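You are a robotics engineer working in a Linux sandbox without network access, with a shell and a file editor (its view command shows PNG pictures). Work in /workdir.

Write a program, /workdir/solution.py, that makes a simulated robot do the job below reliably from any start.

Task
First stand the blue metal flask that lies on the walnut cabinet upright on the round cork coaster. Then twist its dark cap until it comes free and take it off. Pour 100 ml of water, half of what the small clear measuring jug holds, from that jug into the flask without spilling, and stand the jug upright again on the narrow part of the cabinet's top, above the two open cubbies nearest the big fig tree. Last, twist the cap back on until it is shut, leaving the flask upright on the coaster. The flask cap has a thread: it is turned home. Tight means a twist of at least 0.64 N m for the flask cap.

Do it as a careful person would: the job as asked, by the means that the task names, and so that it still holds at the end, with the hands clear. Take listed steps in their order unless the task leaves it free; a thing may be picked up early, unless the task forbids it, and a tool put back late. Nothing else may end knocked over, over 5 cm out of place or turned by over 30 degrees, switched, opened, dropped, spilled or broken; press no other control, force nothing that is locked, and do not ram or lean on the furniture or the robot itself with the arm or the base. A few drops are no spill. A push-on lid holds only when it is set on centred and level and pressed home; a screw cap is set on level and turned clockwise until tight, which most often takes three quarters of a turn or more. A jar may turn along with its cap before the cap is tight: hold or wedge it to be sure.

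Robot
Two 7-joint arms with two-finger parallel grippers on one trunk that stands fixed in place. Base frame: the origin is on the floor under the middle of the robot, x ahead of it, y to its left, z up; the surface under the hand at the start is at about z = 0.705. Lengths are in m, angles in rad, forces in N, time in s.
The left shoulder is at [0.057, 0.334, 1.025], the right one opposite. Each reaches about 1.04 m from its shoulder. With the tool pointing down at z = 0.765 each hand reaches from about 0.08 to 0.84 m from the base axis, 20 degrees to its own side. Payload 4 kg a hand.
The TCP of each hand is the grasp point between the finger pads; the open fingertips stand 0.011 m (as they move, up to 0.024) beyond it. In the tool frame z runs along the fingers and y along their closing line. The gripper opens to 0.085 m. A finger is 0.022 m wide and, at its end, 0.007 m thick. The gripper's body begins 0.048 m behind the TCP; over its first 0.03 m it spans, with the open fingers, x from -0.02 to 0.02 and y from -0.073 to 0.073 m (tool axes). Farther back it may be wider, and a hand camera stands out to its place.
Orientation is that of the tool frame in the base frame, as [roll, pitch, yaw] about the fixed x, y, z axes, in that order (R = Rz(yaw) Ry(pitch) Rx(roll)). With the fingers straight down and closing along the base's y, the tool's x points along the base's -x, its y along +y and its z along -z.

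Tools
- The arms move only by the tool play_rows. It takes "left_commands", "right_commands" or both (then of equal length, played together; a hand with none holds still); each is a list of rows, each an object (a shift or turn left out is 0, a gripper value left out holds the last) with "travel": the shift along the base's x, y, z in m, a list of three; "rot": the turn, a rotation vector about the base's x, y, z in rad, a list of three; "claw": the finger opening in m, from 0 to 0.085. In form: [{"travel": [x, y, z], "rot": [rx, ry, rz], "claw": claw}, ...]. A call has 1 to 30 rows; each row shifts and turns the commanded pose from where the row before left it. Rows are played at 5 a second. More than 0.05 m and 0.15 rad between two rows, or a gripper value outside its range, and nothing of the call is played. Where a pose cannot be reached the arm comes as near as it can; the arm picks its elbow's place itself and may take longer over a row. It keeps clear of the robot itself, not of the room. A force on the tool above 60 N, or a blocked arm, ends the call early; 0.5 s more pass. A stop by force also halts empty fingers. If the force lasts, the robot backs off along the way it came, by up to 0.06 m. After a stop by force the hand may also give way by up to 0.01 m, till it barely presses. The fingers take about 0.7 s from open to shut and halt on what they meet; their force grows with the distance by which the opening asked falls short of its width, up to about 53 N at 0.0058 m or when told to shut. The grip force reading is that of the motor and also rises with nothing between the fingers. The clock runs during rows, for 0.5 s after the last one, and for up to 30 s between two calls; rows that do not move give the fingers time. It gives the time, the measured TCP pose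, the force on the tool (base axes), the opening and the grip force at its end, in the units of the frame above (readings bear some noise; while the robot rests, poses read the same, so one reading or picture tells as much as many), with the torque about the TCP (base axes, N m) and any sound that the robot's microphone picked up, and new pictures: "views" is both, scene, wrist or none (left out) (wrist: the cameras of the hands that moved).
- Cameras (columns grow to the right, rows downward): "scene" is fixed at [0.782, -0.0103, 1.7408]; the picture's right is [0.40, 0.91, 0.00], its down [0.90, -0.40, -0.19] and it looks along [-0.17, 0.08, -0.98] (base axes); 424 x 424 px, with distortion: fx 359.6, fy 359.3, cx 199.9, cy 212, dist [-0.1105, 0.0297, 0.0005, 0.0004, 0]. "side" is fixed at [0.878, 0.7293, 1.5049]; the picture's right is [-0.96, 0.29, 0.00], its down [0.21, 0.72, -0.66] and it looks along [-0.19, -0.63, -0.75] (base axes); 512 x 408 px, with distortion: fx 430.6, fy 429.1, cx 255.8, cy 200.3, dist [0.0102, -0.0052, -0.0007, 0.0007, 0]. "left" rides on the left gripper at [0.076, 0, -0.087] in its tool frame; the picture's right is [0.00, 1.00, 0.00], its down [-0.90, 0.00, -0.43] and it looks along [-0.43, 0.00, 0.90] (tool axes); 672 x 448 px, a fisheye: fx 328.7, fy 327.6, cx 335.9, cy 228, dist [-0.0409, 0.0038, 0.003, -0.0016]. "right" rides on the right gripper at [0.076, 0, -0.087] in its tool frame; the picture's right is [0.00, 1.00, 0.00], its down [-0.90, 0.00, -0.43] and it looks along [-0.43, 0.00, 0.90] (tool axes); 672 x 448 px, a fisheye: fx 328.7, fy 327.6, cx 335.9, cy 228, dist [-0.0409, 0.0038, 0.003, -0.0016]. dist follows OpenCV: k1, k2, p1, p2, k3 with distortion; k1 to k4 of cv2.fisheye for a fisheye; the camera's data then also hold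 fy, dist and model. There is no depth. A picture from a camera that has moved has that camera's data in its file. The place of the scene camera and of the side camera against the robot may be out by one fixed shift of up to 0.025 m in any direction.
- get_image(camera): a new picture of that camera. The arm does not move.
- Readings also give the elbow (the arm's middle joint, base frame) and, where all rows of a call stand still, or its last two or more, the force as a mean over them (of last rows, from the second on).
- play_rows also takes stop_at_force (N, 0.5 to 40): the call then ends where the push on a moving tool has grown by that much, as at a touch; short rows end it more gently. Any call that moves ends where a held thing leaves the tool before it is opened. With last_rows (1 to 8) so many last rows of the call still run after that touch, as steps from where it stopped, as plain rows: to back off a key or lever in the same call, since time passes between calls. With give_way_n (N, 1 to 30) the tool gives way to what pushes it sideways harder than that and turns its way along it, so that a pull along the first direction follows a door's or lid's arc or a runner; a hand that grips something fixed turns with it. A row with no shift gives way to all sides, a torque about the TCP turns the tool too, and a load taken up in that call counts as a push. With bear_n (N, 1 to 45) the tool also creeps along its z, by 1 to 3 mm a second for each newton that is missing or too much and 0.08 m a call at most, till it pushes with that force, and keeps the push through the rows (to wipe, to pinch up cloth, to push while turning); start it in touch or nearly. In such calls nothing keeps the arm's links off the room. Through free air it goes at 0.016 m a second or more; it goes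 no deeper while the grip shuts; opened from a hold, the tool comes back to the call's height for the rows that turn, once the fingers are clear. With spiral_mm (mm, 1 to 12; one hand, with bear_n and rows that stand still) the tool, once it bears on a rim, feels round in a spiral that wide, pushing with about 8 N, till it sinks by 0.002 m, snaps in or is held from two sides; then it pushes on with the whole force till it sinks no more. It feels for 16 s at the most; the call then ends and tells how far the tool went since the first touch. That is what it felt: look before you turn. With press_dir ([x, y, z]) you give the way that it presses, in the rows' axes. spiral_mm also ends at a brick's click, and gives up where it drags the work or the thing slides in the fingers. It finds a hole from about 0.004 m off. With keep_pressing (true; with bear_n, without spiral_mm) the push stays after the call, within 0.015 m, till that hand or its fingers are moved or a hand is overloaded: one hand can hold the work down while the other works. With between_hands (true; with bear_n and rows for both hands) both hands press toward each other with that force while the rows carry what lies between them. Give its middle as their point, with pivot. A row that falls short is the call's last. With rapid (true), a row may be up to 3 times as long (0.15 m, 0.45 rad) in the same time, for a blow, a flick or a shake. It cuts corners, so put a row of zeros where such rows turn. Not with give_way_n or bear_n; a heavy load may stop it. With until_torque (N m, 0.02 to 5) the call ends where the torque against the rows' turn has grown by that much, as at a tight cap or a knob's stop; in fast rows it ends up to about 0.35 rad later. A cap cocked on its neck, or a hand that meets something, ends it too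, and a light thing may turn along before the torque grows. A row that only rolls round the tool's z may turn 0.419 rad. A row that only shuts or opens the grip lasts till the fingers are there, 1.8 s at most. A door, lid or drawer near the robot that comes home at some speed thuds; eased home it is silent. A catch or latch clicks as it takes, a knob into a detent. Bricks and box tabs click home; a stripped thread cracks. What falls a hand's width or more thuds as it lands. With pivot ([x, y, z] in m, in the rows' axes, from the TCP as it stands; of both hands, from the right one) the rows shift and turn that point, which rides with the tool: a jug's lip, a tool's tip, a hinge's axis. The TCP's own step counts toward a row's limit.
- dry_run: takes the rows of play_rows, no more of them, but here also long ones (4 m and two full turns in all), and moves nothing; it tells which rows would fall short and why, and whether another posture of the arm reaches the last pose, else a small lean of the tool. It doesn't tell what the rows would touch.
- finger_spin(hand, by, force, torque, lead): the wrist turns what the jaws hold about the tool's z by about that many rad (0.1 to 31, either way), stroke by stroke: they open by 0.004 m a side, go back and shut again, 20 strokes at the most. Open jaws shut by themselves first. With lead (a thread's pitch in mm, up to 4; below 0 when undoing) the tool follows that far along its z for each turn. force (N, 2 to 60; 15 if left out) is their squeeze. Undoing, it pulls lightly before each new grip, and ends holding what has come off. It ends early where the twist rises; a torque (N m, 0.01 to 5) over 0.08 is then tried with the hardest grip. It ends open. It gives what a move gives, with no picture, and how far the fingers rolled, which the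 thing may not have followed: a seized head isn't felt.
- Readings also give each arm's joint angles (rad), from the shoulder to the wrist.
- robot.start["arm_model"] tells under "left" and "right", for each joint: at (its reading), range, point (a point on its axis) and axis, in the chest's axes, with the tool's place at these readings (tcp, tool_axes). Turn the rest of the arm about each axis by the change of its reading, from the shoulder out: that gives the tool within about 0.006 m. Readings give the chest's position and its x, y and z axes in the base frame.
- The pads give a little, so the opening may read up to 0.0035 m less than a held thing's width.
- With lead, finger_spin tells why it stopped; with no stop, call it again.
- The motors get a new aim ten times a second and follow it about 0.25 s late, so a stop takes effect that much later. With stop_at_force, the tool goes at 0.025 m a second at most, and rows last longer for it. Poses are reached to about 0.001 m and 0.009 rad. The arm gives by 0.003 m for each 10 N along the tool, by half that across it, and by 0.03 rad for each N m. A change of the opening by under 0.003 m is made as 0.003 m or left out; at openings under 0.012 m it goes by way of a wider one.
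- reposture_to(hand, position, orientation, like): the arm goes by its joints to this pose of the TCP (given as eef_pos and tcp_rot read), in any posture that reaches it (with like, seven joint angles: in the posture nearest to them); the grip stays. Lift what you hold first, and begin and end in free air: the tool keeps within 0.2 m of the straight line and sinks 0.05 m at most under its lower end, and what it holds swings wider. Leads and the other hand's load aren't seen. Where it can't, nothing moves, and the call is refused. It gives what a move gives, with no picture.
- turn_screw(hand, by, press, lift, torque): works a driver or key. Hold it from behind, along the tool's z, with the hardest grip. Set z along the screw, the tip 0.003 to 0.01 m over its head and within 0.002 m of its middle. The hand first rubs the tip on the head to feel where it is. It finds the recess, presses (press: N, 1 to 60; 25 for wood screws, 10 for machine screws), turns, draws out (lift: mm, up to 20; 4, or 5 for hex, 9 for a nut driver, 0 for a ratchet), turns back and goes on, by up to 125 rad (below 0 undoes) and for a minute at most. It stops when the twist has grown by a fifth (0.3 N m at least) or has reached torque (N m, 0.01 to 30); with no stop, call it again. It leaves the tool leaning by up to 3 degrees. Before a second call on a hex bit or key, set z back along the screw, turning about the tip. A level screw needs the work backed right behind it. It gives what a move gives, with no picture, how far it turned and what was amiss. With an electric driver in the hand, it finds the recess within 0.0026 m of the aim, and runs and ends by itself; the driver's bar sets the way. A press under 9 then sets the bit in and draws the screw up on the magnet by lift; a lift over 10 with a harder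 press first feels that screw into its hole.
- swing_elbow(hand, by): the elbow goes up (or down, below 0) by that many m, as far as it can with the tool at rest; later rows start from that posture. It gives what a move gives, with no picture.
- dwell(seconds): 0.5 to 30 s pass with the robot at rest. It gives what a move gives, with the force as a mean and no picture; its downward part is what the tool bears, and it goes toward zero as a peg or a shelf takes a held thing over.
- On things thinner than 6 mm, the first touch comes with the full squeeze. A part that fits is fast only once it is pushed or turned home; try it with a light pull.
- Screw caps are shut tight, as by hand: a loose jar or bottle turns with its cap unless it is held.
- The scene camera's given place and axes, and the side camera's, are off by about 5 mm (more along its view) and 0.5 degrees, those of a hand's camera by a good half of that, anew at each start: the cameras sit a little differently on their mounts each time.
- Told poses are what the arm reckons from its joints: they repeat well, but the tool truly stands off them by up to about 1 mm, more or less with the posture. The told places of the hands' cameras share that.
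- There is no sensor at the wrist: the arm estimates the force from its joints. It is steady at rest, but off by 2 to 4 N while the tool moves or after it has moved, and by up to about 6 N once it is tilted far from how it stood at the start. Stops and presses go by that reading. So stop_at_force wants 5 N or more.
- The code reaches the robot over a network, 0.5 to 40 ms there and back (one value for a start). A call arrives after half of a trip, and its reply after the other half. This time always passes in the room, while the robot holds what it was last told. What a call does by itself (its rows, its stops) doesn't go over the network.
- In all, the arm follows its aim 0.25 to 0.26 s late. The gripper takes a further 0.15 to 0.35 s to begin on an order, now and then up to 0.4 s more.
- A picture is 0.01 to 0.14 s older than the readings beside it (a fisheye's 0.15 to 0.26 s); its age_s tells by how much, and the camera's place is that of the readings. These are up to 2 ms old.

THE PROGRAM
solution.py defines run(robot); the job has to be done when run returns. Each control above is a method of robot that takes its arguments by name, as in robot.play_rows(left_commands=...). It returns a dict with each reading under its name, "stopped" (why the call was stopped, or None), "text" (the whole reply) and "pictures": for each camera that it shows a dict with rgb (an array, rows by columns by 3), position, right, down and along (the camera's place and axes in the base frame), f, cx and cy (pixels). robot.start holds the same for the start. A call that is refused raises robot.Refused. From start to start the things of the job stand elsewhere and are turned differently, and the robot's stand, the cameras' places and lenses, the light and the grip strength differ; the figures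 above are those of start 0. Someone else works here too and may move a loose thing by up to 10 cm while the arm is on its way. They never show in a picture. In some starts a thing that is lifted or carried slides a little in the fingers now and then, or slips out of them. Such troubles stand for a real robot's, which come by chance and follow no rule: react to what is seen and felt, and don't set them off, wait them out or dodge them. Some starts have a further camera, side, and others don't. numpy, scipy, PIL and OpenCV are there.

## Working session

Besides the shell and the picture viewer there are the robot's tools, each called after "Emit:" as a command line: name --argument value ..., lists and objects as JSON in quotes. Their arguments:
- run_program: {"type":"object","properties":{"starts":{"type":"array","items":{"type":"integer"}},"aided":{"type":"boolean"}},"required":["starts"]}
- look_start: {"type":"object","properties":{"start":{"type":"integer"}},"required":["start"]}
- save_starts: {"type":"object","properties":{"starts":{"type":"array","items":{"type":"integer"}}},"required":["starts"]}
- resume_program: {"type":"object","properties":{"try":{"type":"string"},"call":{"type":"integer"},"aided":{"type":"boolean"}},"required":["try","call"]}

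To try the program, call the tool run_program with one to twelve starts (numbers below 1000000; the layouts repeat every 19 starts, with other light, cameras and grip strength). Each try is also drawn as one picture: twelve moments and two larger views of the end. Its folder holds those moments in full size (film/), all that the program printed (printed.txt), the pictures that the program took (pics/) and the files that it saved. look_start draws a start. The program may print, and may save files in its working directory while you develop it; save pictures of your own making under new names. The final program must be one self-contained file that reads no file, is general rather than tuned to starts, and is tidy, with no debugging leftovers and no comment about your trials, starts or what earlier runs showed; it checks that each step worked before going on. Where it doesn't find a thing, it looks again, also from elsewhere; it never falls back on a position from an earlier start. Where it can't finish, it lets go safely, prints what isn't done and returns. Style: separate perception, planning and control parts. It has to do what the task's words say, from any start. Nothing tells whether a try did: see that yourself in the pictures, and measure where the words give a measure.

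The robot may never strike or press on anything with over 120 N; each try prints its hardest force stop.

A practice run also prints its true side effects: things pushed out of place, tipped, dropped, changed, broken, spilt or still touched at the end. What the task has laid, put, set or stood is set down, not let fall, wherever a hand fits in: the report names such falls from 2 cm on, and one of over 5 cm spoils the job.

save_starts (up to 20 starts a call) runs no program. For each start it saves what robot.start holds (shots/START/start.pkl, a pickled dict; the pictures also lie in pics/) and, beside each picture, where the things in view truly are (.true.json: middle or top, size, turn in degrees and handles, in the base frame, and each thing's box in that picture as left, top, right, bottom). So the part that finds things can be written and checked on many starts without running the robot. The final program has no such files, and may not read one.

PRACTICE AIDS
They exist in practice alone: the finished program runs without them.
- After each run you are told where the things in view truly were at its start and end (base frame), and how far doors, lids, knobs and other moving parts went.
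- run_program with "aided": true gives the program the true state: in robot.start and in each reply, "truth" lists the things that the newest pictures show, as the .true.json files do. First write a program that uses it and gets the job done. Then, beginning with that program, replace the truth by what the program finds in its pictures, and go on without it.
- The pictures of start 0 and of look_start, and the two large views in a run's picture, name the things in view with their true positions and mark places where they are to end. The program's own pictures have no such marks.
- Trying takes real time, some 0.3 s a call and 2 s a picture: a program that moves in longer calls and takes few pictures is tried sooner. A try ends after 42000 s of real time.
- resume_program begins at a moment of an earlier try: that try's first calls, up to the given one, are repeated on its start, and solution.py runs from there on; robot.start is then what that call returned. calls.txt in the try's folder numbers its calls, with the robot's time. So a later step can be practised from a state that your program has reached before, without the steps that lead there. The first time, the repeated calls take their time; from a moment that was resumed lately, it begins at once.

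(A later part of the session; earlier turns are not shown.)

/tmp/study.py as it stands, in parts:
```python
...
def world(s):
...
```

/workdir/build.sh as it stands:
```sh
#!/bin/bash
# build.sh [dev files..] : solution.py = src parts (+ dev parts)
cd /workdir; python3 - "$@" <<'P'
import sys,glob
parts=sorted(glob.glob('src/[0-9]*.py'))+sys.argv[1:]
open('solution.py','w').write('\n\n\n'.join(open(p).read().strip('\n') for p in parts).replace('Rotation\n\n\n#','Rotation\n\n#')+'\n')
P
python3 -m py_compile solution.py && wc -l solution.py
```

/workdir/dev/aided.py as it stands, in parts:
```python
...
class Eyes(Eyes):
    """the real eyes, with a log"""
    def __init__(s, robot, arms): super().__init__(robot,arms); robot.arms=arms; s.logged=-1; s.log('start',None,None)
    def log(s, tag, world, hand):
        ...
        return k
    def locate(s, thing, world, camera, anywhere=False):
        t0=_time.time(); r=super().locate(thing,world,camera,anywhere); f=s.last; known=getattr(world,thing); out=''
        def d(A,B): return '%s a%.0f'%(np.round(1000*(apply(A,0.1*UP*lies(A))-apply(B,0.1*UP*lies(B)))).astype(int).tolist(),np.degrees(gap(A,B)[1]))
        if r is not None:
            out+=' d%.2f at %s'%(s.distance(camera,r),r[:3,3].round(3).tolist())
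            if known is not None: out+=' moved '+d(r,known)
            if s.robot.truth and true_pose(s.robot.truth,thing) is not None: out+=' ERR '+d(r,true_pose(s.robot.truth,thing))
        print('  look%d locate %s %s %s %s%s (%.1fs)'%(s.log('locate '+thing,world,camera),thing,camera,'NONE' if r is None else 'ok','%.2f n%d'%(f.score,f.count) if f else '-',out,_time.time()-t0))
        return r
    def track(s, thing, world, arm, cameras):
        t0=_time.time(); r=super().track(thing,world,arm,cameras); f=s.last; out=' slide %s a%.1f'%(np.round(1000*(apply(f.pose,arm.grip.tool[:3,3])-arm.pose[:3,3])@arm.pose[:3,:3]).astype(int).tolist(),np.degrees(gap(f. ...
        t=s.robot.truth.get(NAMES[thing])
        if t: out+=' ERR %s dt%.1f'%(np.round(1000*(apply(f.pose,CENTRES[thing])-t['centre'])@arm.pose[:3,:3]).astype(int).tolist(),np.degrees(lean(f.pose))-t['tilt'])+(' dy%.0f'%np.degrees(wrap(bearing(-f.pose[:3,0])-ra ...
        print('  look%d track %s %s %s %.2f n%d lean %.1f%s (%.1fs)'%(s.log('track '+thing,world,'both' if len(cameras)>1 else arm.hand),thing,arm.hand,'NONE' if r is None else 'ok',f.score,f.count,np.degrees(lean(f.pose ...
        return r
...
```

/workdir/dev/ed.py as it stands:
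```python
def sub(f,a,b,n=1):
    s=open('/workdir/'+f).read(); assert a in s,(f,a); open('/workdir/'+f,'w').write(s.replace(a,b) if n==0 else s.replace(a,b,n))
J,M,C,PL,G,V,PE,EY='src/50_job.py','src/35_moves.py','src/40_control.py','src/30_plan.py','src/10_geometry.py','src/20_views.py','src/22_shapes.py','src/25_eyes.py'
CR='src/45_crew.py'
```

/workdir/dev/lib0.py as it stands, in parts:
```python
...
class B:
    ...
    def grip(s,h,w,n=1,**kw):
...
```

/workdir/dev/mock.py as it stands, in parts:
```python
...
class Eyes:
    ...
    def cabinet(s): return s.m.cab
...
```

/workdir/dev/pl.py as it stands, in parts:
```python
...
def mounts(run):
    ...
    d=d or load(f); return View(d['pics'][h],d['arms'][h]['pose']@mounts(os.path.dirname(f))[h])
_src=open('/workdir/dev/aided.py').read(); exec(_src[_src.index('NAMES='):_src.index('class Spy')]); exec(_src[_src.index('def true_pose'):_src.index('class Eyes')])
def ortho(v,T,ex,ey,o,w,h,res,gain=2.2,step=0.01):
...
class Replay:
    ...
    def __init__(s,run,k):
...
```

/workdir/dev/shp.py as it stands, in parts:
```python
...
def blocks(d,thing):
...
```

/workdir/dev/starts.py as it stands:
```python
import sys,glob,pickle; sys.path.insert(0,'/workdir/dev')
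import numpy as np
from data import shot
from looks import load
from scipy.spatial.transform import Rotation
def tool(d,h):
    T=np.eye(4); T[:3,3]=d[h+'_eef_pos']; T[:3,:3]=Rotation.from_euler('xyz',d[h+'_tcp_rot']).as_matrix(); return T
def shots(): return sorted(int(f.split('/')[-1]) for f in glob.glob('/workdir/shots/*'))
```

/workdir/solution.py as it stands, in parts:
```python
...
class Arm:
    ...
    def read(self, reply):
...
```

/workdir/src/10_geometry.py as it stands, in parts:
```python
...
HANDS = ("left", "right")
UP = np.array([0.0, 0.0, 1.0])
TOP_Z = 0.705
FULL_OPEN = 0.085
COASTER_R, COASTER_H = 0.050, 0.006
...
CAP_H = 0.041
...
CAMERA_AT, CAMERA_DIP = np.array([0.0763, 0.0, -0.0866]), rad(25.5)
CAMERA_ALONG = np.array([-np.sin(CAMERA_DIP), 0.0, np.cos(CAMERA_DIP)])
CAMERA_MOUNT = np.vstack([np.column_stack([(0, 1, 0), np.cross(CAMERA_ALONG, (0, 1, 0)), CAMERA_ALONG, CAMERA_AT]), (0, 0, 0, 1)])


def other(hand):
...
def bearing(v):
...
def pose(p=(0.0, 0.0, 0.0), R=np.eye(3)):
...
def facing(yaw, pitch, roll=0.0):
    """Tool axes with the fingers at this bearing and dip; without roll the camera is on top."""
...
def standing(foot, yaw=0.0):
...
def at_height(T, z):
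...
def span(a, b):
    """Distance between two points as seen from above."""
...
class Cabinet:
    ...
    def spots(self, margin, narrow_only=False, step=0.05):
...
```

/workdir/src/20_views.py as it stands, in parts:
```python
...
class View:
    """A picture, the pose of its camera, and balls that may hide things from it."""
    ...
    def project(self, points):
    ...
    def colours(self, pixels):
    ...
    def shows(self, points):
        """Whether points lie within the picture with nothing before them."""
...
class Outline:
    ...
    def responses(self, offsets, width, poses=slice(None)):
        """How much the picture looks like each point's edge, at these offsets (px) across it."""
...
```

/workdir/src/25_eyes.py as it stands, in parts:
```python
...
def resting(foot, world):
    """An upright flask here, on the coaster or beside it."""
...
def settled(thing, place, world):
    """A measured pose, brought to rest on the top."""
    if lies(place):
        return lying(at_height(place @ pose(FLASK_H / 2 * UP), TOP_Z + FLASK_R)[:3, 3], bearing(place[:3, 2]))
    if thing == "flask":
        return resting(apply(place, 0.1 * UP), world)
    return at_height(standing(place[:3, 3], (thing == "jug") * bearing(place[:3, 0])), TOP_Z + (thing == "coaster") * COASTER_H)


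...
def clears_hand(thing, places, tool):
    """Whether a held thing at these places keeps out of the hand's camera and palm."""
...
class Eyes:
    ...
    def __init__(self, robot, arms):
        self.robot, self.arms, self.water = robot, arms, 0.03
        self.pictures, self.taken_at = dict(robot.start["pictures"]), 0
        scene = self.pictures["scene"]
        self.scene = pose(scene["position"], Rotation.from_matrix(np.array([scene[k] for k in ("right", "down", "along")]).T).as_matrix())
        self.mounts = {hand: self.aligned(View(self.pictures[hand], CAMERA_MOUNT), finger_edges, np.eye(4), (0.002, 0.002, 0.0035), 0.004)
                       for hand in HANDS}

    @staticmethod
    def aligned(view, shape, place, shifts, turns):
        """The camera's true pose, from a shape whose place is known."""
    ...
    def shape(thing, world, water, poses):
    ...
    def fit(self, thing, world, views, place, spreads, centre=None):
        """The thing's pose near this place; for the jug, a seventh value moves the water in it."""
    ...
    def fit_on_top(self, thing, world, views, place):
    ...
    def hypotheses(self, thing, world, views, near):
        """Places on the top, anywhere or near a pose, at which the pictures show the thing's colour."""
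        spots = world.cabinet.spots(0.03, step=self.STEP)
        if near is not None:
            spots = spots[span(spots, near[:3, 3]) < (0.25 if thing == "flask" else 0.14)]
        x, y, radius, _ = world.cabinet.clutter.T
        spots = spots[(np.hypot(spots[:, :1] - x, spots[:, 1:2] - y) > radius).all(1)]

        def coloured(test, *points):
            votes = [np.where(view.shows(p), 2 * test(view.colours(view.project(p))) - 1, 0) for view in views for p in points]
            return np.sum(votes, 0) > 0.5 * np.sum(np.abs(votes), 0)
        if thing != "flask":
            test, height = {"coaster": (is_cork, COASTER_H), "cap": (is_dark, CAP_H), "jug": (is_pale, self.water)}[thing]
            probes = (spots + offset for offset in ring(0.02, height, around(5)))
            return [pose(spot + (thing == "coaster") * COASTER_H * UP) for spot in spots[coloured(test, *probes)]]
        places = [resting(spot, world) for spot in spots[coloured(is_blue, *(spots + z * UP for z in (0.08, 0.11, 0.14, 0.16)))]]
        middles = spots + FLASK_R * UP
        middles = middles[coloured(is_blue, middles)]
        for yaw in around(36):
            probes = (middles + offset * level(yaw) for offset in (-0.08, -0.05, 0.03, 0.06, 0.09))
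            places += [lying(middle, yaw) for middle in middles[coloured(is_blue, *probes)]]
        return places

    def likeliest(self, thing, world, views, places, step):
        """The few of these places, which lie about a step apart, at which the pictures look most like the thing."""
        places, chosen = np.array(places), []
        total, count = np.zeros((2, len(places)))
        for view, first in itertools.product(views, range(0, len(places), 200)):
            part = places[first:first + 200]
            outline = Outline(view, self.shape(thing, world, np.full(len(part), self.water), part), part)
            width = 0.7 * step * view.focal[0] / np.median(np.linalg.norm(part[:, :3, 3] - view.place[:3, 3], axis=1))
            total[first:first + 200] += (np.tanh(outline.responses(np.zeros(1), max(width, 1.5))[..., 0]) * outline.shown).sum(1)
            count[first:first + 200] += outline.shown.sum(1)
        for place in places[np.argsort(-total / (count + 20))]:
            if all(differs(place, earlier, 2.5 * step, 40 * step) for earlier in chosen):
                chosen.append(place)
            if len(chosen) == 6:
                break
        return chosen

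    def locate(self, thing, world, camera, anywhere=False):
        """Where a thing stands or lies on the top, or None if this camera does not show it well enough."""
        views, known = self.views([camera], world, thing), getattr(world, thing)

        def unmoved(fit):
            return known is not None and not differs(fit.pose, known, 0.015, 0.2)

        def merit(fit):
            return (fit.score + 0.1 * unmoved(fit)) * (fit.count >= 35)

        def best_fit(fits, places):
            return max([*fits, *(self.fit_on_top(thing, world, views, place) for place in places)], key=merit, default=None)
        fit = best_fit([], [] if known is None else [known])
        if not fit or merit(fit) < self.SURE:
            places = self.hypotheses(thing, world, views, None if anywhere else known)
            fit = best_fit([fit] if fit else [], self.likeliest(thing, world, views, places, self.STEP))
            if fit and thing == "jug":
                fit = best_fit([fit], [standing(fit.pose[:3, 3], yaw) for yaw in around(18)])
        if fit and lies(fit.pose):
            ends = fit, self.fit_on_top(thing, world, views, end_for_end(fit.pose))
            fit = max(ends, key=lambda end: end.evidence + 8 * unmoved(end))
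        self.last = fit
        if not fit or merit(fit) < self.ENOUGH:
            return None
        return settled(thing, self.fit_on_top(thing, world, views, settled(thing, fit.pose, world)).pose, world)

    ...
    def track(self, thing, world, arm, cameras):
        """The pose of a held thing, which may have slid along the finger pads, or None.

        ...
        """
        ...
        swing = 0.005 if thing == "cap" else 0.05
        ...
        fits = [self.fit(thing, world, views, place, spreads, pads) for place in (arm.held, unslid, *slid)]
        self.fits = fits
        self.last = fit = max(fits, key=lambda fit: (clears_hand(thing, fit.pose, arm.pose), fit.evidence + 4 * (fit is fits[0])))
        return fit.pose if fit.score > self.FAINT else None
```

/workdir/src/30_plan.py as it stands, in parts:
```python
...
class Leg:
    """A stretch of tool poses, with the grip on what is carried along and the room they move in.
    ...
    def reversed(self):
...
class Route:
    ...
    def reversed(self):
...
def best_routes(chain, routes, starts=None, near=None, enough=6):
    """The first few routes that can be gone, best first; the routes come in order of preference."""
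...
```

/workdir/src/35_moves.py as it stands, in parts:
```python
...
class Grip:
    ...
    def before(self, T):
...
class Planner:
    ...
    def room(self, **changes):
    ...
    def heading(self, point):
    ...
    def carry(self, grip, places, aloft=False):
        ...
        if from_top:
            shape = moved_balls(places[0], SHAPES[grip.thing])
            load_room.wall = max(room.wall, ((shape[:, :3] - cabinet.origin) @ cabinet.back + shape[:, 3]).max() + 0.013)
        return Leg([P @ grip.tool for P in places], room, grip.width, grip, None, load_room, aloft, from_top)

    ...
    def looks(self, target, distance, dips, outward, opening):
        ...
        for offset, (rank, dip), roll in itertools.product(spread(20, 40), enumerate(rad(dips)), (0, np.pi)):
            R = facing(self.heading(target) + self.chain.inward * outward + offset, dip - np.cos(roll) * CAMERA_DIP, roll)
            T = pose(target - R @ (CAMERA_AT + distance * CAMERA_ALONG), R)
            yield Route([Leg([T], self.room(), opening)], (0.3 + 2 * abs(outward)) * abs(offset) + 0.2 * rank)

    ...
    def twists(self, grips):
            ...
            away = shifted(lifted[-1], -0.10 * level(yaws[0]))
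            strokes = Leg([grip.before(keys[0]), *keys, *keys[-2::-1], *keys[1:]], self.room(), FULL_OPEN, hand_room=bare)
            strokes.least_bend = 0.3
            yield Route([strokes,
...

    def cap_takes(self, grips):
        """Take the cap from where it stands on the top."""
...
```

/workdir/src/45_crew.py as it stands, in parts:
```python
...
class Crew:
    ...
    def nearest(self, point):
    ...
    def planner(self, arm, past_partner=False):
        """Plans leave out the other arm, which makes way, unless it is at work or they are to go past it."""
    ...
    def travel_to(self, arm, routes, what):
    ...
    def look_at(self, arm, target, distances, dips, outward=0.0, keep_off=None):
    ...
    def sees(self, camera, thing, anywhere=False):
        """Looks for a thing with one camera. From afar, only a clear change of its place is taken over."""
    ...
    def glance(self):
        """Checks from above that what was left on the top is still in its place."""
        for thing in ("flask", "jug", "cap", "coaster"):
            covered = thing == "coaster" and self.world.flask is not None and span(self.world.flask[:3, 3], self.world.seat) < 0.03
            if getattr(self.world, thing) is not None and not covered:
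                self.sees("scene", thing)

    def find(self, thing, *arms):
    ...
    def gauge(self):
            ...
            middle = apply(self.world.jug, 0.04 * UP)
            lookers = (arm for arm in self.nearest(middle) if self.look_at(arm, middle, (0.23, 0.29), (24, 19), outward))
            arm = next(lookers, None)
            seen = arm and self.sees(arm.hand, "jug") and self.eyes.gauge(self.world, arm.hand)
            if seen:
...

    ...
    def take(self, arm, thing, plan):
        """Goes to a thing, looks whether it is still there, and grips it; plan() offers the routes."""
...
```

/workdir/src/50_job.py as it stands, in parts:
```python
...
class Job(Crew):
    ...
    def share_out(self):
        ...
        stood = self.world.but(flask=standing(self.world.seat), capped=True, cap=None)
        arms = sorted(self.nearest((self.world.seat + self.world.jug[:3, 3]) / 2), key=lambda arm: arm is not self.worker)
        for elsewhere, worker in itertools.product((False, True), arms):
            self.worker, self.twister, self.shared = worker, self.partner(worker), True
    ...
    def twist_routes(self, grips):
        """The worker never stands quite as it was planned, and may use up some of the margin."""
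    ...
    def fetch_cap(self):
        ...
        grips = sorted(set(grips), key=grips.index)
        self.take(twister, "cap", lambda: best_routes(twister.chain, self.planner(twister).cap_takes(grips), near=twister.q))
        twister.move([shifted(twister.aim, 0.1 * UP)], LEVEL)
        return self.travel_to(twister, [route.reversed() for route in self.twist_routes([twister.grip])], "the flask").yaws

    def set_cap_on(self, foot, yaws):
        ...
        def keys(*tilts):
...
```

```bash
cd /workdir && cp /tmp/35_orig.py src/35_moves.py && cat src/20_views.py src/22_shapes.py
```

```text
# ----------------------------------------------------------------------------------------------
# Perception: pictures, and fitting the outline of a known shape to them
# ----------------------------------------------------------------------------------------------

class View:
    """A picture, the pose of its camera, and balls that may hide things from it."""

    def __init__(self, picture, place, blocks=np.zeros((0, 4)), shrink=1):
        self.place, self.blocks = place, blocks[np.linalg.norm(blocks[:, :3] - place[:3, 3], axis=1) > blocks[:, 3] + 0.01]
        self.focal, self.centre = np.array([[picture["f"], picture["fy"]], [picture["cx"], picture["cy"]]]) / shrink
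        self.dist, self.fisheye = picture["dist"], picture["model"] == "fisheye"
        self.rgb = cv2.GaussianBlur(np.asarray(picture["rgb"], np.float32), (0, 0), 0.8 * shrink)[::shrink, ::shrink].copy()

    def project(self, points):
        x, y, z = np.moveaxis((points - self.place[:3, 3]) @ self.place[:3, :3], -1, 0)
        k = self.dist
        if self.fisheye:
            r = np.hypot(x, y) + 1e-12
            angle = np.minimum(np.arctan2(r, z), 1.5)
            scale = angle * np.polyval([*k[::-1], 1], angle ** 2) / r
            u, v = x * scale, y * scale
        else:
            a, b = np.clip([x, y] / np.maximum(z, 1e-6), -1.2, 1.2)
            r2 = a * a + b * b
            scale = np.polyval([k[4], k[1], k[0], 1], r2) + 2 * (k[2] * b + k[3] * a)
            u, v = a * scale + k[3] * r2, b * scale + k[2] * r2
        return np.stack([u, v], -1) * self.focal + self.centre

    def colours(self, pixels):
        flat = np.asarray(pixels, np.float32).reshape(-1, 2)
        rows = np.resize(flat, (len(flat) // 512 + 1, 512, 2))
        found = cv2.remap(self.rgb, rows, None, cv2.INTER_LINEAR, borderMode=cv2.BORDER_REPLICATE)
        return found.reshape(-1, 3)[:len(flat)].reshape(*pixels.shape[:-1], 3)

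    def shows(self, points):
        """Whether points lie within the picture with nothing before them."""
        pixels = self.project(points)
        shown = ((pixels > 3) & (pixels < np.array(self.rgb.shape[1::-1]) - 4)).all(-1)
        if self.fisheye:
            shown &= np.linalg.norm(pixels - self.centre, axis=-1) < 1.02 * self.focal[0]
        rays, centres = points - self.place[:3, 3], self.blocks[:, :3] - self.place[:3, 3]
        along = unit(rays) @ centres.T
        before = (along > 0) & (along < np.linalg.norm(rays, axis=-1)[..., None])
        return shown & ~(before & ((centres ** 2).sum(1) - along ** 2 < self.blocks[:, 3] ** 2)).any(-1)


class Edge:
    """Points of an edge with its direction and its outer side there, and the change of colour that marks it."""

    def __init__(self, cue, points, along, out, visible=True):
        self.cue, self.visible = cue, visible
        self.points, self.along, self.out = np.broadcast_arrays(points, along, out)

    def moved(self, T):
        turned = T[:3, :3].T
        return Edge(self.cue, apply(T, self.points), self.along @ turned, self.out @ turned, self.visible)


class Outline:
    """The edges of a shape as one view shows them, for a stack of poses."""

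    def __init__(self, view, shape, poses):
        self.view, turned = view, np.swapaxes(poses[:, :3, :3], 1, 2)
        edges = list(shape((turned @ (view.place[:3, 3] - poses[:, :3, 3])[..., None])[..., 0]))
        counts = [edge.points.shape[-2] for edge in edges]
        self.cues = [(edge.cue, slice(end - n, end)) for edge, n, end in zip(edges, counts, np.cumsum(counts))]
        points, along, out = (np.concatenate([getattr(edge, name) @ turned for edge in edges], 1)
                              for name in ("points", "along", "out"))
        points += poses[:, None, :3, 3]
        self.pixels = view.project(points)
        along, out = (view.project(points + 1e-3 * unit(d)) - self.pixels for d in (along, out))
        normals = unit(along[..., ::-1] * [1, -1] + 1e-9)
        self.normals = np.where((normals * out).sum(-1, keepdims=True) < 0, -normals, normals)
        visible = [np.broadcast_to(edge.visible, (len(poses), n)) for edge, n in zip(edges, counts)]
        self.shown = view.shows(points) & np.concatenate(visible, 1)

    def responses(self, offsets, width, poses=slice(None)):
        """How much the picture looks like each point's edge, at these offsets (px) across it."""
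        inside, outside = (self.view.colours(self.pixels[poses, :, None] + self.normals[poses, :, None] * (offsets + d)[:, None])
                           for d in (-width, width))
        return np.concatenate([cue(inside[:, part], outside[:, part]) for cue, part in self.cues], 1)


class Fit:
    """Seeks the parameters under which a shape's edges lie on those of the pictures.

    model maps a stack of parameters to the shape and its poses; spreads tell how far each may be off.
    """

    WIDTH, STEP = 1.5, 0.5

    def __init__(self, views, model, spreads, searches=(1.0, 0.3)):
        self.views, self.model, self.spreads = views, model, np.array(spreads, float)
        self.x, self.random = np.zeros(len(spreads)), np.random.default_rng(0)
        for scale in searches:
            self.search(scale)
        for _ in range(3):
            self.polish()
        self.values = self.x * self.spreads
        self.pose = model(self.values[None])[1][0]

    def measure(self, scale):
        """Offsets across the edges, the responses there, and how the parameters move each point across its edge."""
        shape, poses = self.model((self.x + np.vstack([0 * self.x, 0.02 * np.eye(len(self.x))])) * self.spreads)
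        outlines = [Outline(view, shape, poses) for view in self.views]
        slopes = np.concatenate([(((o.pixels[1:] - o.pixels[0]) * o.normals[0]).sum(-1).T / 0.02)[o.shown[0]] for o in outlines])
        reach = int(np.clip(2.5 * scale * np.linalg.norm(slopes, axis=1).max(initial=0), 3, 90))
        offsets = np.arange(-reach, reach + self.STEP, self.STEP)
        responses = [o.responses(offsets, self.WIDTH, slice(1))[0, o.shown[0]] for o in outlines]
        return offsets, np.concatenate(responses), slopes

    def search(self, scale):
        """Tries many changes of the parameters on ever sharper responses, and keeps the best."""
        offsets, responses, slopes = self.measure(scale)
        seeds, rows = np.zeros((1, len(self.x))), np.arange(len(slopes))
        if not len(rows):
            return
        for spread in scale * np.array([1, 0.4, 0.16, 0.06]):
            blur = 0.25 * spread * np.median(np.linalg.norm(slopes, axis=1)) / self.STEP
            wide = ndimage.maximum_filter1d(np.tanh(responses), int(2 * blur) | 1, axis=1)
            wide = ndimage.gaussian_filter1d(wide, max(blur, 1.0), axis=1, mode="constant")
            tries = np.vstack([seeds, np.resize(seeds, (1500, len(self.x))) + spread * self.random.normal(size=(1500, len(self.x)))])
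            columns = np.clip(np.rint((tries @ slopes.T - offsets[0]) / self.STEP).astype(int), 0, len(offsets) - 1)
            scores = wide[rows, columns].mean(1) - 0.004 * ((self.x + tries) ** 2).sum(1)
            seeds = tries[np.argsort(-scores)[:25]]
        self.x = self.x + seeds[0]

    def polish(self):
        """Least squares on the edges found close by; also rates the fit."""
        offsets, responses, slopes = self.measure(0.0)
        step = np.zeros(len(self.x))
        for _ in range(4):
            near = responses * np.exp(-0.5 * ((offsets - (slopes @ step)[:, None]) / 2.0) ** 2)
            strength = near.max(1, initial=0)
            peak = np.maximum(responses - 0.6 * strength[:, None], 0) * (np.abs(offsets - offsets[near.argmax(1), None]) < 1.6)
            found = peak @ offsets / (peak.sum(1) + 1e-9)
            support = np.tanh(strength) / (1 + ((found - slopes @ step) / 1.2) ** 4)
            weights = support ** 2 / 1.5 ** 2
            normal = slopes.T @ (weights[:, None] * slopes) + np.eye(len(step))
            step = np.linalg.solve(normal, slopes.T @ (weights * found) - self.x)
        self.x = self.x + step
        self.count, self.score, self.evidence = len(support), support.sum() / (len(support) + 10), (support - 0.3).sum()
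        self.errors = np.sqrt(np.diag(np.linalg.inv(normal))) * self.spreads


def nudged(T, values, centre=None):
    """A stack of poses: T shifted and turned by each row of six values, along and about the axes of centre."""
    centre = T if centre is None else centre
    moves = np.tile(np.eye(4), (len(values), 1, 1))
    moves[:, :3, 3], moves[:, :3, :3] = values[:, :3], Rotation.from_rotvec(values[:, 3:6]).as_matrix()
    return centre @ moves @ inverse(centre) @ T


def rise(inside, outside):
    """Step of each colour across an edge, against the brightness about it."""
    return (inside - outside) / (ndimage.uniform_filter1d((inside + outside).mean(-1, keepdims=True), 25, axis=-2) / 2 + 10)


def contrast(inside, outside):
    return np.linalg.norm(rise(inside, outside), axis=-1) / 0.4
# ----------------------------------------------------------------------------------------------
# Perception: colours, and the edges that each thing shows to eyes (n, 3) in its own frame
# ----------------------------------------------------------------------------------------------

def shares(rgb):
    """Each colour's share of the brightness: red, green, blue."""
    return np.moveaxis((rgb + 3) / (rgb.sum(-1, keepdims=True) + 9), -1, 0)


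def is_blue(rgb):
    red, green, blue = shares(rgb)
    return (blue - red > 0.10) & (blue > green)


def is_warm(rgb):
    red, green, blue = shares(rgb)
    return (red - blue > 0.025) & (red > green - 0.01)


def is_cork(rgb):
    red, _, blue = shares(rgb)
    return is_warm(rgb) & (red - blue > 0.08)


def is_dark(rgb):
    return ~is_cork(rgb) & (rgb.max(-1) < 80)


def is_pale(rgb):
    return np.ptp(shares(rgb), axis=0) < 0.10


def bluer(inside, outside):
    return contrast(inside, outside) * np.clip(0.2 + (shares(inside)[2] - shares(outside)[2]) / 0.05, 0, 1)


def warmer(inside, outside):
    (r0, _, b0), (r1, _, b1) = shares(inside), shares(outside)
    return contrast(inside, outside) * np.clip((r0 - b0 - r1 + b1) / 0.05, 0, 1)


def brighter(inside, outside):
    return np.maximum(rise(inside, outside).mean(-1), 0) / 0.3


def darker(inside, outside):
    return np.maximum(-rise(inside, outside).min(-1), 0) / 0.3


def cork(inside, outside):
    return np.maximum(rise(inside, outside)[..., 0], 0) / 0.4 * is_warm(inside)


def hazier(inside, outside):
    """Clear plastic and water lift the weakest colour of what lies behind them."""
    weakest = (rgb.min(-1, keepdims=True) for rgb in (inside, outside))
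    return np.maximum(rise(*weakest)[..., 0], 0) / 0.12


def clearer(inside, outside):
    return hazier(outside, inside)


def straight(cue, corners, spacing, across):
    """Edges from corner to corner; their outer side lies to the right when seen against across."""
    corners = np.array(corners, float)
    for a, b in zip(corners, corners[1:]):
        n = max(3, int(np.linalg.norm(b - a) / spacing))
        yield Edge(cue, a + np.outer(fractions(n), b - a), b - a, np.cross(b - a, across))


class Cone:
    """An upright round body as seen from eyes: its two flanks, and the near and far arcs of its cross sections."""

    def __init__(self, eyes, foot_radius, flare=0.0):
        self.radius, self.flare = foot_radius, flare
        self.toward, self.away, self.height = np.arctan2(eyes[:, 1:2], eyes[:, :1]), np.hypot(eyes[:, :1], eyes[:, 1:2]), eyes[:, 2:]
        self.grazing = (foot_radius + flare * self.height) / self.away

    def flanks(self, cue, low, high, n):
        z = low + (high - low) * fractions(n)
        for side in (1, -1):
            out = ring(1, 0, self.toward + side * np.arccos(np.clip(self.grazing, -1, 1)) + 0 * z)
            yield Edge(cue, (self.radius + self.flare * z)[:, None] * out + z[:, None] * UP, UP + self.flare * out, out,
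                       np.abs(self.grazing) < 0.95)

    def arc(self, cue, z, n, far=False, end=0, radius=None, visible=True):
        """With end = 1 or -1 the arc bounds the body above or below; else its outer side is away from the axis."""
        angles = self.toward + around(n)
        out = ring(1, 0, angles)
        return Edge(cue, ring(radius or self.radius + self.flare * z, z, angles), np.cross(UP, out),
                    end * UP + 0.05 * out if end else out, visible & ((np.cos(around(n)) < self.grazing) == far))


# One half of the open gripper as its camera sees it, in mm in the tool frame.
FINGER_LINES = [[(10.9, 0.6, -50.2), (11.2, 7.8, -48.5), (11.2, 14.9, -48.5)],
                [(17.0, 21.1, -58.3), (16.4, 30.1, -47.7)], [(-10.8, 42.6, -23.4), (-10.4, 42.6, 10.9)],
                [(-11.2, 42.7, 10.9), (6.0, 42.1, 10.8)], [(10.1, 42.6, 9.5), (10.1, 49.7, 10.2)],
                [(7.2, 56.0, 0.3), (7.2, 56.1, -21.7)], [(7.0, 62.9, -31.2), (7.4, 68.6, -32.9)],
                [(11.9, 74.2, -40.5), (11.8, 71.6, -61.3)], [(11.5, 43.8, 7.6), (11.6, 43.8, -24.4)]]


def finger_edges(eyes):
    for line, side in itertools.product(FINGER_LINES, (1, -1)):
        yield from straight(contrast, np.array(line) * [1e-3, side * 1e-3, 1e-3], 0.002, (side, 0, 0))


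def cabinet_edges(eyes):
    """In the frame whose x points to the wall and whose y runs left along it."""
    d, l = Cabinet.HALF_DEPTH, Cabinet.HALF_LENGTH
    for edge in straight(warmer, [(d, -l - 0.2, 0), (d, l, 0), (-d, l, 0), (-d, -l, 0), (-d - 0.3, -l, 0)], 0.012, UP):
        edge.visible = (eyes - edge.points[0]) @ unit(edge.out[0])[:, None] < 0.01
        yield edge


def coaster_edges(eyes):
    """The origin is the middle of its upper face."""
    cone = Cone(eyes, COASTER_R - 0.0003)
    yield cone.arc(cork, 0.0, 72, far=True)
    yield cone.arc(cork, -0.0014, 72)


def cap_edges(eyes, base=0.0):
    cone, top = Cone(eyes, FLASK_R - 0.0006), base + CAP_H - 0.0003
    above = cone.height > top + 0.08 * cone.away
    yield from cone.flanks(bluer, base + 0.003, top - 0.003, 6)
    yield cone.arc(darker, top, 48, far=True, end=1, visible=above)
    yield cone.arc(darker, top - 0.0023, 48, visible=above)
    yield cone.arc(contrast, top, 24, end=1, visible=~above)
    if not base:
        yield cone.arc(bluer, 0.0, 32, end=-1)


def flask_edges(eyes, capped, on_side):
    """On its side it shows the bright ring round its foot, which tells its ends apart."""
    cone = Cone(eyes, FLASK_R - 0.0003)
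    if on_side:
        yield cone.arc(brighter, 0.0, 48, end=-1, radius=FLASK_R - 0.002)
    yield from cone.flanks(bluer, 0.012, SHOULDER_H - 0.003, 24)
    yield cone.arc(bluer, 0.0093, 32, end=-1, visible=cone.height > 0)
    yield cone.arc(darker, 0.0093, 32, end=-1, visible=cone.height <= 0)
    if capped:
        yield from cap_edges(eyes, FLASK_H - CAP_H)
    else:
        above = cone.height > MOUTH_H + 0.03
        yield cone.arc(bluer, SHOULDER_H, 36, end=1)
        yield cone.arc(brighter, MOUTH_H, 28, far=True, end=1, radius=NECK_R, visible=above)
        for far in (False, True):
            yield cone.arc(darker, MOUTH_H, 28, far, radius=BORE_R, visible=above)


def rim_edge():
    """The jug's rim: a circle drawn out to a rounded spout."""
    radius, spout, angles = JUG_RIM_R + 0.002, 0.012, np.linspace(0, 2 * np.pi, 721)
    middle = JUG_LIP[0] + 0.001 - spout
    hull = np.where(middle * np.cos(angles)[:, None] + spout > radius,
                    ring(spout, JUG_H, angles) + [middle, 0, 0], ring(radius, JUG_H, angles))
    lengths = np.cumsum([0, *np.linalg.norm(np.diff(hull, axis=0), axis=1)])
    *points, outward = (np.interp(fractions(64) * lengths[-1], lengths, column) for column in (*hull.T, angles))
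    return Edge(hazier, np.stack(points, -1), ring(1, 0, outward + np.pi / 2), ring(1, 0, outward))


def handle_edges(eyes):
    """The two sides of the jug's handle, a bent bar of oval section."""
    bend = np.linspace(0.2, np.pi / 2, 5)
    path = np.concatenate([np.linspace((-0.064, 0, 0.134), (-0.076, 0, 0.134), 3),
                           np.stack([-0.0785 - 0.0175 * np.sin(bend), 0 * bend, 0.1165 + 0.0175 * np.cos(bend)], 1),
                           np.linspace((-0.096, 0, 0.108), (-0.0934, 0, 0.036), 12)])
    along = unit(np.gradient(path, axis=0))
    half_axes = np.stack([0.004 * np.cross(along, [0, 1, 0]), 0 * along + [0, 0.0112, 0]])
    out = unit(np.cross(along, eyes[:, None] - path))
    offset = np.einsum("enk,knj->enj", unit(np.einsum("enj,knj->enk", out, half_axes)), half_axes)
    return [Edge(hazier, path + side * offset, along, side * out) for side in (1, -1)]


def jug_edges(eyes, water, up):
    """water: the height of its surface on the jug's axis; up: the vertical in the jug's frame."""
    wall = Cone(eyes, JUG_FOOT_R, JUG_FLARE)
    yield rim_edge()
    yield from handle_edges(eyes)
    yield from wall.flanks(hazier, 0.01, JUG_H - 0.025, 14)
    yield wall.arc(hazier, JUG_FLOOR, 40, end=-1, radius=inner_radius(JUG_FLOOR), visible=wall.height > 0)
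    in_sight = (up[:, 2:] > 0.95) & (wall.height > 0.06)
    for far, cue, visible in ((True, hazier, in_sight), (False, clearer, in_sight & (wall.height < 0.03 + 1.2 * wall.away))):
        edge = wall.arc(cue, water[:, None], 44, far, radius=inner_radius(water.mean()), visible=visible)
        edge.points = edge.points - (edge.points[..., :2] @ (up[:, :2] / np.maximum(up[:, 2:], 0.9))[..., None]) * UP
        yield edge
```

```bash
cd /workdir && ./build.sh && awk 'length>120{print FILENAME": "FNR": "length}' src/*.py; python3 -m pyflakes solution.py 2>&1 | head; python3 - <<'E'
import ast,re,collections
s=open('solution.py').read(); t=ast.parse(s)
names=[]
for n in ast.walk(t):
    if isinstance(n,(ast.FunctionDef,ast.ClassDef)): names.append(n.name)
    if isinstance(n,ast.Name) and isinstance(n.ctx,ast.Store) and n.id.isupper(): names.append(n.id)
    if isinstance(n,ast.Attribute) and isinstance(n.ctx,ast.Store): names.append(n.attr)
for k in sorted(set(names)):
    if len(re.findall(r'\b'+k+r'\b',s))<=names.count(k): print('unused',k)
E
```

```text
2246 solution.py
src/10_geometry.py: 27: 130
src/20_views.py: 9: 123
src/20_views.py: 12: 124
src/20_views.py: 79: 129
src/20_views.py: 106: 129
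src/20_views.py: 122: 133
src/20_views.py: 135: 127
src/20_views.py: 156: 124
src/22_shapes.py: 77: 133
src/22_shapes.py: 184: 125
src/25_eyes.py: 26: 128
src/25_eyes.py: 75: 138
src/25_eyes.py: 76: 138
src/25_eyes.py: 153: 127
src/25_eyes.py: 156: 122
src/25_eyes.py: 159: 129
src/25_eyes.py: 175: 129
src/25_eyes.py: 195: 124
src/25_eyes.py: 246: 130
src/35_moves.py: 100: 121
src/35_moves.py: 122: 122
src/35_moves.py: 167: 122
src/45_crew.py: 100: 131
src/45_crew.py: 134: 121
src/50_job.py: 142: 122
src/50_job.py: 274: 125
src/50_job.py: 276: 123
python3.13: No module named pyflakes
```

```bash
cd /workdir && python3 - <<'E'
import sys; sys.path.insert(0,'dev')
from ed import *
sub(G,"""CAMERA_MOUNT = np.vstack([np.column_stack([(0, 1, 0), np.cross(CAMERA_ALONG, (0, 1, 0)), CAMERA_ALONG, CAMERA_AT]), (0, 0, 0, 1)])
""","""CAMERA_MOUNT = np.vstack([np.column_stack([(0, 1, 0), np.cross(CAMERA_ALONG, (0, 1, 0)), CAMERA_ALONG, CAMERA_AT]),
                          (0, 0, 0, 1)])
""")
sub(V,"""        self.place, self.blocks = place, blocks[np.linalg.norm(blocks[:, :3] - place[:3, 3], axis=1) > blocks[:, 3] + 0.01]
""","""        self.place = place
        self.blocks = blocks[np.linalg.norm(blocks[:, :3] - place[:3, 3], axis=1) > blocks[:, 3] + 0.01]
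""")
sub(V,"""        self.rgb = cv2.GaussianBlur(np.asarray(picture["rgb"], np.float32), (0, 0), 0.8 * shrink)[::shrink, ::shrink].copy()
""","""        smooth = cv2.GaussianBlur(np.asarray(picture["rgb"], np.float32), (0, 0), 0.8 * shrink)
        self.rgb = smooth[::shrink, ::shrink].copy()
""")
sub(V,"""        inside, outside = (self.view.colours(self.pixels[poses, :, None] + self.normals[poses, :, None] * (offsets + d)[:, None])
                           for d in (-width, width))
""","""        pixels, normals = self.pixels[poses, :, None], self.normals[poses, :, None]
        inside, outside = (self.view.colours(pixels + normals * (offsets + d)[:, None]) for d in (-width, width))
""")
sub(V,"""        slopes = np.concatenate([(((o.pixels[1:] - o.pixels[0]) * o.normals[0]).sum(-1).T / 0.02)[o.shown[0]] for o in outlines])
""","""        moves = [((o.pixels[1:] - o.pixels[0]) * o.normals[0]).sum(-1).T[o.shown[0]] for o in outlines]
        slopes = np.concatenate(moves) / 0.02
""")
sub(V,"""            tries = np.vstack([seeds, np.resize(seeds, (1500, len(self.x))) + spread * self.random.normal(size=(1500, len(self.x)))])
""","""            changes = spread * self.random.normal(size=(1500, len(self.x)))
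            tries = np.vstack([seeds, np.resize(seeds, changes.shape) + changes])
""")
sub(V,"""            peak = np.maximum(responses - 0.6 * strength[:, None], 0) * (np.abs(offsets - offsets[near.argmax(1), None]) < 1.6)
""","""            at_peak = np.abs(offsets - offsets[near.argmax(1), None]) < 1.6
            peak = np.maximum(responses - 0.6 * strength[:, None], 0) * at_peak
""")
sub(V,"""    return (inside - outside) / (ndimage.uniform_filter1d((inside + outside).mean(-1, keepdims=True), 25, axis=-2) / 2 + 10)
""","""    brightness = ndimage.uniform_filter1d((inside + outside).mean(-1, keepdims=True), 25, axis=-2) / 2
    return (inside - outside) / (brightness + 10)
""")
sub(PE,"""        self.toward, self.away, self.height = np.arctan2(eyes[:, 1:2], eyes[:, :1]), np.hypot(eyes[:, :1], eyes[:, 1:2]), eyes[:, 2:]
""","""        x, y, self.height = eyes.T[..., None]
        self.toward, self.away = np.arctan2(y, x), np.hypot(x, y)
""")
sub(PE,"""    for far, cue, visible in ((True, hazier, in_sight), (False, clearer, in_sight & (wall.height < 0.03 + 1.2 * wall.away))):
""","""    through_wall = in_sight & (wall.height < 0.03 + 1.2 * wall.away)
    for far, cue, visible in ((True, hazier, in_sight), (False, clearer, through_wall)):
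""")
sub(EY,"""    return at_height(standing(place[:3, 3], (thing == "jug") * bearing(place[:3, 0])), TOP_Z + (thing == "coaster") * COASTER_H)
""","""    yaw = bearing(place[:3, 0]) if thing == "jug" else 0.0
    return at_height(standing(place[:3, 3], yaw), TOP_Z + (thing == "coaster") * COASTER_H)
""")
sub(EY,"""        self.scene = pose(scene["position"], Rotation.from_matrix(np.array([scene[k] for k in ("right", "down", "along")]).T).as_matrix())
        self.mounts = {hand: self.aligned(View(self.pictures[hand], CAMERA_MOUNT), finger_edges, np.eye(4), (0.002, 0.002, 0.0035), 0.004)
                       for hand in HANDS}
""","""        axes = np.column_stack([scene[axis] for axis in ("right", "down", "along")])
        self.scene = pose(scene["position"], Rotation.from_matrix(axes).as_matrix())
        self.mounts = {}
        for hand in HANDS:
            view = View(self.pictures[hand], CAMERA_MOUNT)
            self.mounts[hand] = self.aligned(view, finger_edges, np.eye(4), (0.002, 0.002, 0.0035), 0.004)
""")
sub(EY,"""            votes = [np.where(view.shows(p), 2 * test(view.colours(view.project(p))) - 1, 0) for view in views for p in points]
""","""            votes = [view.shows(p) * (2 * test(view.colours(view.project(p))) - 1) for view in views for p in points]
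""")
sub(EY,"""            test, height = {"coaster": (is_cork, COASTER_H), "cap": (is_dark, CAP_H), "jug": (is_pale, self.water)}[thing]
""","""            faces = {"coaster": (is_cork, COASTER_H), "cap": (is_dark, CAP_H), "jug": (is_pale, self.water)}
            test, height = faces[thing]
""")
sub(EY,"""        places = [resting(spot, world) for spot in spots[coloured(is_blue, *(spots + z * UP for z in (0.08, 0.11, 0.14, 0.16)))]]
""","""        probes = (spots + z * UP for z in (0.08, 0.11, 0.14, 0.16))
        places = [resting(spot, world) for spot in spots[coloured(is_blue, *probes)]]
""")
sub(EY,"""            total[first:first + 200] += (np.tanh(outline.responses(np.zeros(1), max(width, 1.5))[..., 0]) * outline.shown).sum(1)
""","""            responses = outline.responses(np.zeros(1), max(width, 1.5))[..., 0]
            total[first:first + 200] += (np.tanh(responses) * outline.shown).sum(1)
""")
sub(EY,"""            return max([*fits, *(self.fit_on_top(thing, world, views, place) for place in places)], key=merit, default=None)
""","""            fits = fits + [self.fit_on_top(thing, world, views, place) for place in places]
            return max(fits, key=merit, default=None)
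""")
sub(EY,"        self.last = fit\n","")
sub(EY,"""        self.fits = fits
        self.last = fit = max(fits, key=lambda fit: (clears_hand(thing, fit.pose, arm.pose), fit.evidence + 4 * (fit is fits[0])))
""","""        fit = max(fits, key=lambda fit: (clears_hand(thing, fit.pose, arm.pose), fit.evidence + 4 * (fit is fits[0])))
""")
sub(M,"""            load_room.wall = max(room.wall, ((shape[:, :3] - cabinet.origin) @ cabinet.back + shape[:, 3]).max() + 0.013)
""","""            hindmost = ((shape[:, :3] - cabinet.origin) @ cabinet.back + shape[:, 3]).max()
            load_room.wall = max(room.wall, hindmost + 0.013)
""")
sub(M,"""            R = facing(self.heading(target) + self.chain.inward * outward + offset, dip - np.cos(roll) * CAMERA_DIP, roll)
""","""            yaw = self.heading(target) + self.chain.inward * outward + offset
            R = facing(yaw, dip - np.cos(roll) * CAMERA_DIP, roll)
""")
sub(M,"""            strokes = Leg([grip.before(keys[0]), *keys, *keys[-2::-1], *keys[1:]], self.room(), FULL_OPEN, hand_room=bare)
""","""            to_and_fro = [*keys, *keys[-2::-1], *keys[1:]]
            strokes = Leg([grip.before(keys[0]), *to_and_fro], self.room(), FULL_OPEN, hand_room=bare)
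""")
sub(CR,"""        for thing in ("flask", "jug", "cap", "coaster"):
            covered = thing == "coaster" and self.world.flask is not None and span(self.world.flask[:3, 3], self.world.seat) < 0.03
            if getattr(self.world, thing) is not None and not covered:
                self.sees("scene", thing)
""","""        for thing in ("flask", "jug", "cap"):
            if getattr(self.world, thing) is not None:
                self.sees("scene", thing)
        if self.world.flask is None or span(self.world.flask[:3, 3], self.world.seat) > 0.03:
            self.sees("scene", "coaster")
""")
sub(CR,"""            lookers = (arm for arm in self.nearest(middle) if self.look_at(arm, middle, (0.23, 0.29), (24, 19), outward))
            arm = next(lookers, None)
""","""            arms = self.nearest(middle)
            arm = next((arm for arm in arms if self.look_at(arm, middle, (0.23, 0.29), (24, 19), outward)), None)
""")
sub(J,"""        arms = sorted(self.nearest((self.world.seat + self.world.jug[:3, 3]) / 2), key=lambda arm: arm is not self.worker)
""","""        middle = (self.world.seat + self.world.jug[:3, 3]) / 2
        arms = sorted(self.nearest(middle), key=lambda arm: arm is not self.worker)
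""")
sub(J,"""        self.take(twister, "cap", lambda: best_routes(twister.chain, self.planner(twister).cap_takes(grips), near=twister.q))
""","""        self.take(twister, "cap",
                  lambda: best_routes(twister.chain, self.planner(twister).cap_takes(grips), near=twister.q))
""")
sub(J,"""        return self.travel_to(twister, [route.reversed() for route in self.twist_routes([twister.grip])], "the flask").yaws
""","""        routes = [route.reversed() for route in self.twist_routes([twister.grip])]
        return self.travel_to(twister, routes, "the flask").yaws
""")
# dev: find the fit that was taken without help from the program
sub('dev/aided.py',"""    def locate(s, thing, world, camera, anywhere=False):
        t0=_time.time(); r=super().locate(thing,world,camera,anywhere); f=s.last;""","""    def fit(s,*a,**k):
        f=super().fit(*a,**k); s.fits.append(f); return f
    def locate(s, thing, world, camera, anywhere=False):
        s.fits=[]; t0=_time.time(); r=super().locate(thing,world,camera,anywhere); f=s.fits[-1] if r is not None else max(s.fits,key=lambda f:f.score*(f.count>=35),default=None);""")
sub('dev/aided.py',"""        t0=_time.time(); r=super().track(thing,world,arm,cameras); f=s.last;""","""        s.fits=[]; t0=_time.time(); r=super().track(thing,world,arm,cameras); f=next((f for f in s.fits if f.pose is r),max(s.fits,key=lambda f:f.evidence));""")
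sub('dev/aided.py',"def __init__(s, robot, arms): super().__init__(robot,arms);","def __init__(s, robot, arms): s.fits=[]; super().__init__(robot,arms);")
E
./build.sh; awk 'length>120{print FILENAME": "FNR": "length}' src/*.py; grep -n "self.last\|self.fits" src/*; cat dev/pl.py; ls dev
```

```text
2268 solution.py
"""loads the program's parts for offline work"""
import sys,glob,os; sys.path.insert(0,'/workdir/dev')
for f in sorted(glob.glob('/workdir/src/[0-9]*.py')): exec(compile(open(f).read(),f,'exec'))
from starts import tool,shots
from data import shot
from looks import load,all_looks
from sheet import sheet
import time,pickle
np.set_printoptions(precision=4,suppress=True,linewidth=220)
def told(p): return pose(p['position'],Rotation.from_matrix(np.array([p['right'],p['down'],p['along']]).T).as_matrix())
def unproject(v,uv):
    uv=np.asarray(uv,float); xy=(uv-v.centre)/v.focal; rd=np.linalg.norm(xy,axis=-1); th=rd.copy()
    for _ in range(15): th=rd/np.polyval([*v.dist[::-1],1],th**2)
    return np.concatenate([xy*(np.sin(th)/rd)[...,None],np.cos(th)[...,None]],-1)@v.place[:3,:3].T
def draw(view,shape,T,k=1,box=None,img=None,col=(255,255,0),ticks=False):
    o=Outline(view,shape,T[None]); 
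    im=cv2.resize(np.clip(view.rgb,0,255).astype(np.uint8),None,fx=k,fy=k,interpolation=cv2.INTER_CUBIC) if img is None else img
    r=np.tanh(o.responses(np.array([-.5,0,.5]),1.5)[0].max(-1))
    for p,n,s,q in zip(o.pixels[0],o.normals[0],o.shown[0],r):
        if not np.isfinite(p).all(): continue
        c=tuple(int(x) for x in np.rint((p+.5)*k-.5))
        cv2.circle(im,c,0 if k<2 else 1,(col if q>0.5 else (255,0,0)) if s else (0,0,255),-1)
        if ticks: cv2.line(im,c,tuple(int(x) for x in c+n*5),(255,0,255))
    if box:
        P=o.pixels[0]*k; c=(P.min(0)+P.max(0))/2; x0,y0=np.clip(c-np.array(box)/2,0,np.maximum(np.array(im.shape[1::-1])-box,0)).astype(int); im=im[y0:y0+box[1],x0:x0+box[0]]
    return im
MOUNT=pose(CAMERA_AT,np.column_stack([[0,1,0],np.cross(CAMERA_ALONG,[0,1,0]),CAMERA_ALONG]))
import functools
def mount_of(p):
    f=Fit([View(p,MOUNT)],lambda x:(finger_edges,nudged(np.eye(4),x,MOUNT)),[.002,.002,.0035]+[.004]*3)
    return inverse(f.pose)@MOUNT
@functools.cache
def mounts(run):
    d=load(run+'/look000.pkl'); return {h:mount_of(d['pics'][h]) for h in HANDS}
def hview(f,h,d=None):
    d=d or load(f); return View(d['pics'][h],d['arms'][h]['pose']@mounts(os.path.dirname(f))[h])
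_src=open('/workdir/dev/aided.py').read(); exec(_src[_src.index('NAMES='):_src.index('class Spy')]); exec(_src[_src.index('def true_pose'):_src.index('class Eyes')])
def ortho(v,T,ex,ey,o,w,h,res,gain=2.2,step=0.01):
    a=np.arange(w[0],w[1],res); b=np.arange(h[1],h[0],-res)
    P=np.asarray(o,float)+a[None,:,None]*np.asarray(ex)+b[:,None,None]*np.asarray(ey)
    im=np.clip(v.colours(v.project(P@T[:3,:3].T+T[:3,3]))*gain,0,255).astype(np.uint8).copy()
    for x in np.arange(np.ceil(w[0]/step)*step,w[1],step):
        i=int(round((x-w[0])/res))
        if round(x*1000)%20==0: cv2.putText(im,'%d'%round(x*1000),(i-10,im.shape[0]-4),0,0.35,(255,255,0))
        for y in np.arange(np.ceil(h[0]/step)*step,h[1],step):
            j=int(round((h[1]-y)/res)); cv2.circle(im,(i,j),0,(255,255,0),-1)
            if x<w[0]+step: cv2.putText(im,'%d'%round(y*1000),(2,j+3),0,0.35,(255,255,0))
    return im
class Replay:
    """eyes, arms and world as they were at a logged look"""
    def __init__(s,run,k):
        s.d=d=load('%s/look%03d.pkl'%(run,k)); d0=load(run+'/look000.pkl'); s.start=dict(d0['start'],pictures=d0['pics']); s.arms={}
        s.arms.update({h:Arm(s,h,s.arms) for h in HANDS}); s.eyes=e=Eyes.__new__(Eyes); e.robot,e.arms,e.water,e.scene,e.mounts,e.taken_at=s,s.arms,d['water'],d['scene'],d['mounts'],0
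        e.pictures=dict(d['pics']) if k else d0['pics']; s.T=d['truth']; s.cam=d['hand']
        for h,a in s.arms.items():
            x=d['arms'][h]; a.pose,a.q,a.opening=x['pose'],x['q'],x['opening']; a.grip=x['grip'] and Grip(x['grip'][0],x['grip'][1],0.08,0.06)
        if d['world']: s.world=World(Cabinet(standing(d['world']['cabinet'][0],bearing(d['world']['cabinet'][1])))); s.world.__dict__.update({k:v for k,v in d['world'].items() if k!='cabinet'})
def job_at(run,k,n=None):
    """a Job in the state of look k, with the arms as they were after call n"""
    import re
    r=Replay(run,k); j=Job.__new__(Job); j.arms,j.eyes,j.world=r.arms,r.eyes,r.world
    f=run+'/log.txt' if os.path.exists(run+'/log.txt') else run+'/printed.txt'
    for m in re.finditer(r'#(\d+) t\S+ \w+ (\w) n.*? o([\d.]+) .*? q(\[.*?\])',open(f).read()):
        if n and int(m[1])<=n:
            a=j.arms['left' if m[2]=='l' else 'right']; a.q=np.array(eval(m[4])); a.pose=a.chain.forward(a.q[None])[0][0]; a.opening=float(m[3])
    for a in j.arms.values(): a.aim=a.pose
    return j
C.pkl
aided.py
cam.py
data.py
dbg.py
dump.py
e1.py
e2.py
e3.py
e4.py
e5.py
e6.py
ed.py
ex.py
fingers.py
fingers_ba.py
kin.py
lib0.py
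looks.py
mock.py
mocks.sh
nullsp.py
nullsp2.py
pl.py
sheet.py
shp.py
slides.py
starts.py
study.py
t_al.py
t_cab.py
t_cab2.py
t_cab3.py
t_end.py
t_flip.py
t_j5.py
t_j6.py
t_loc.py
t_start.py
t_trk.py
t_trk2.py
t_v.py
t_v2.py
t_v3.py
t_w.py
tight.py
torque.py
trk_stats.py
tune.py
tune2.py
why.py
```

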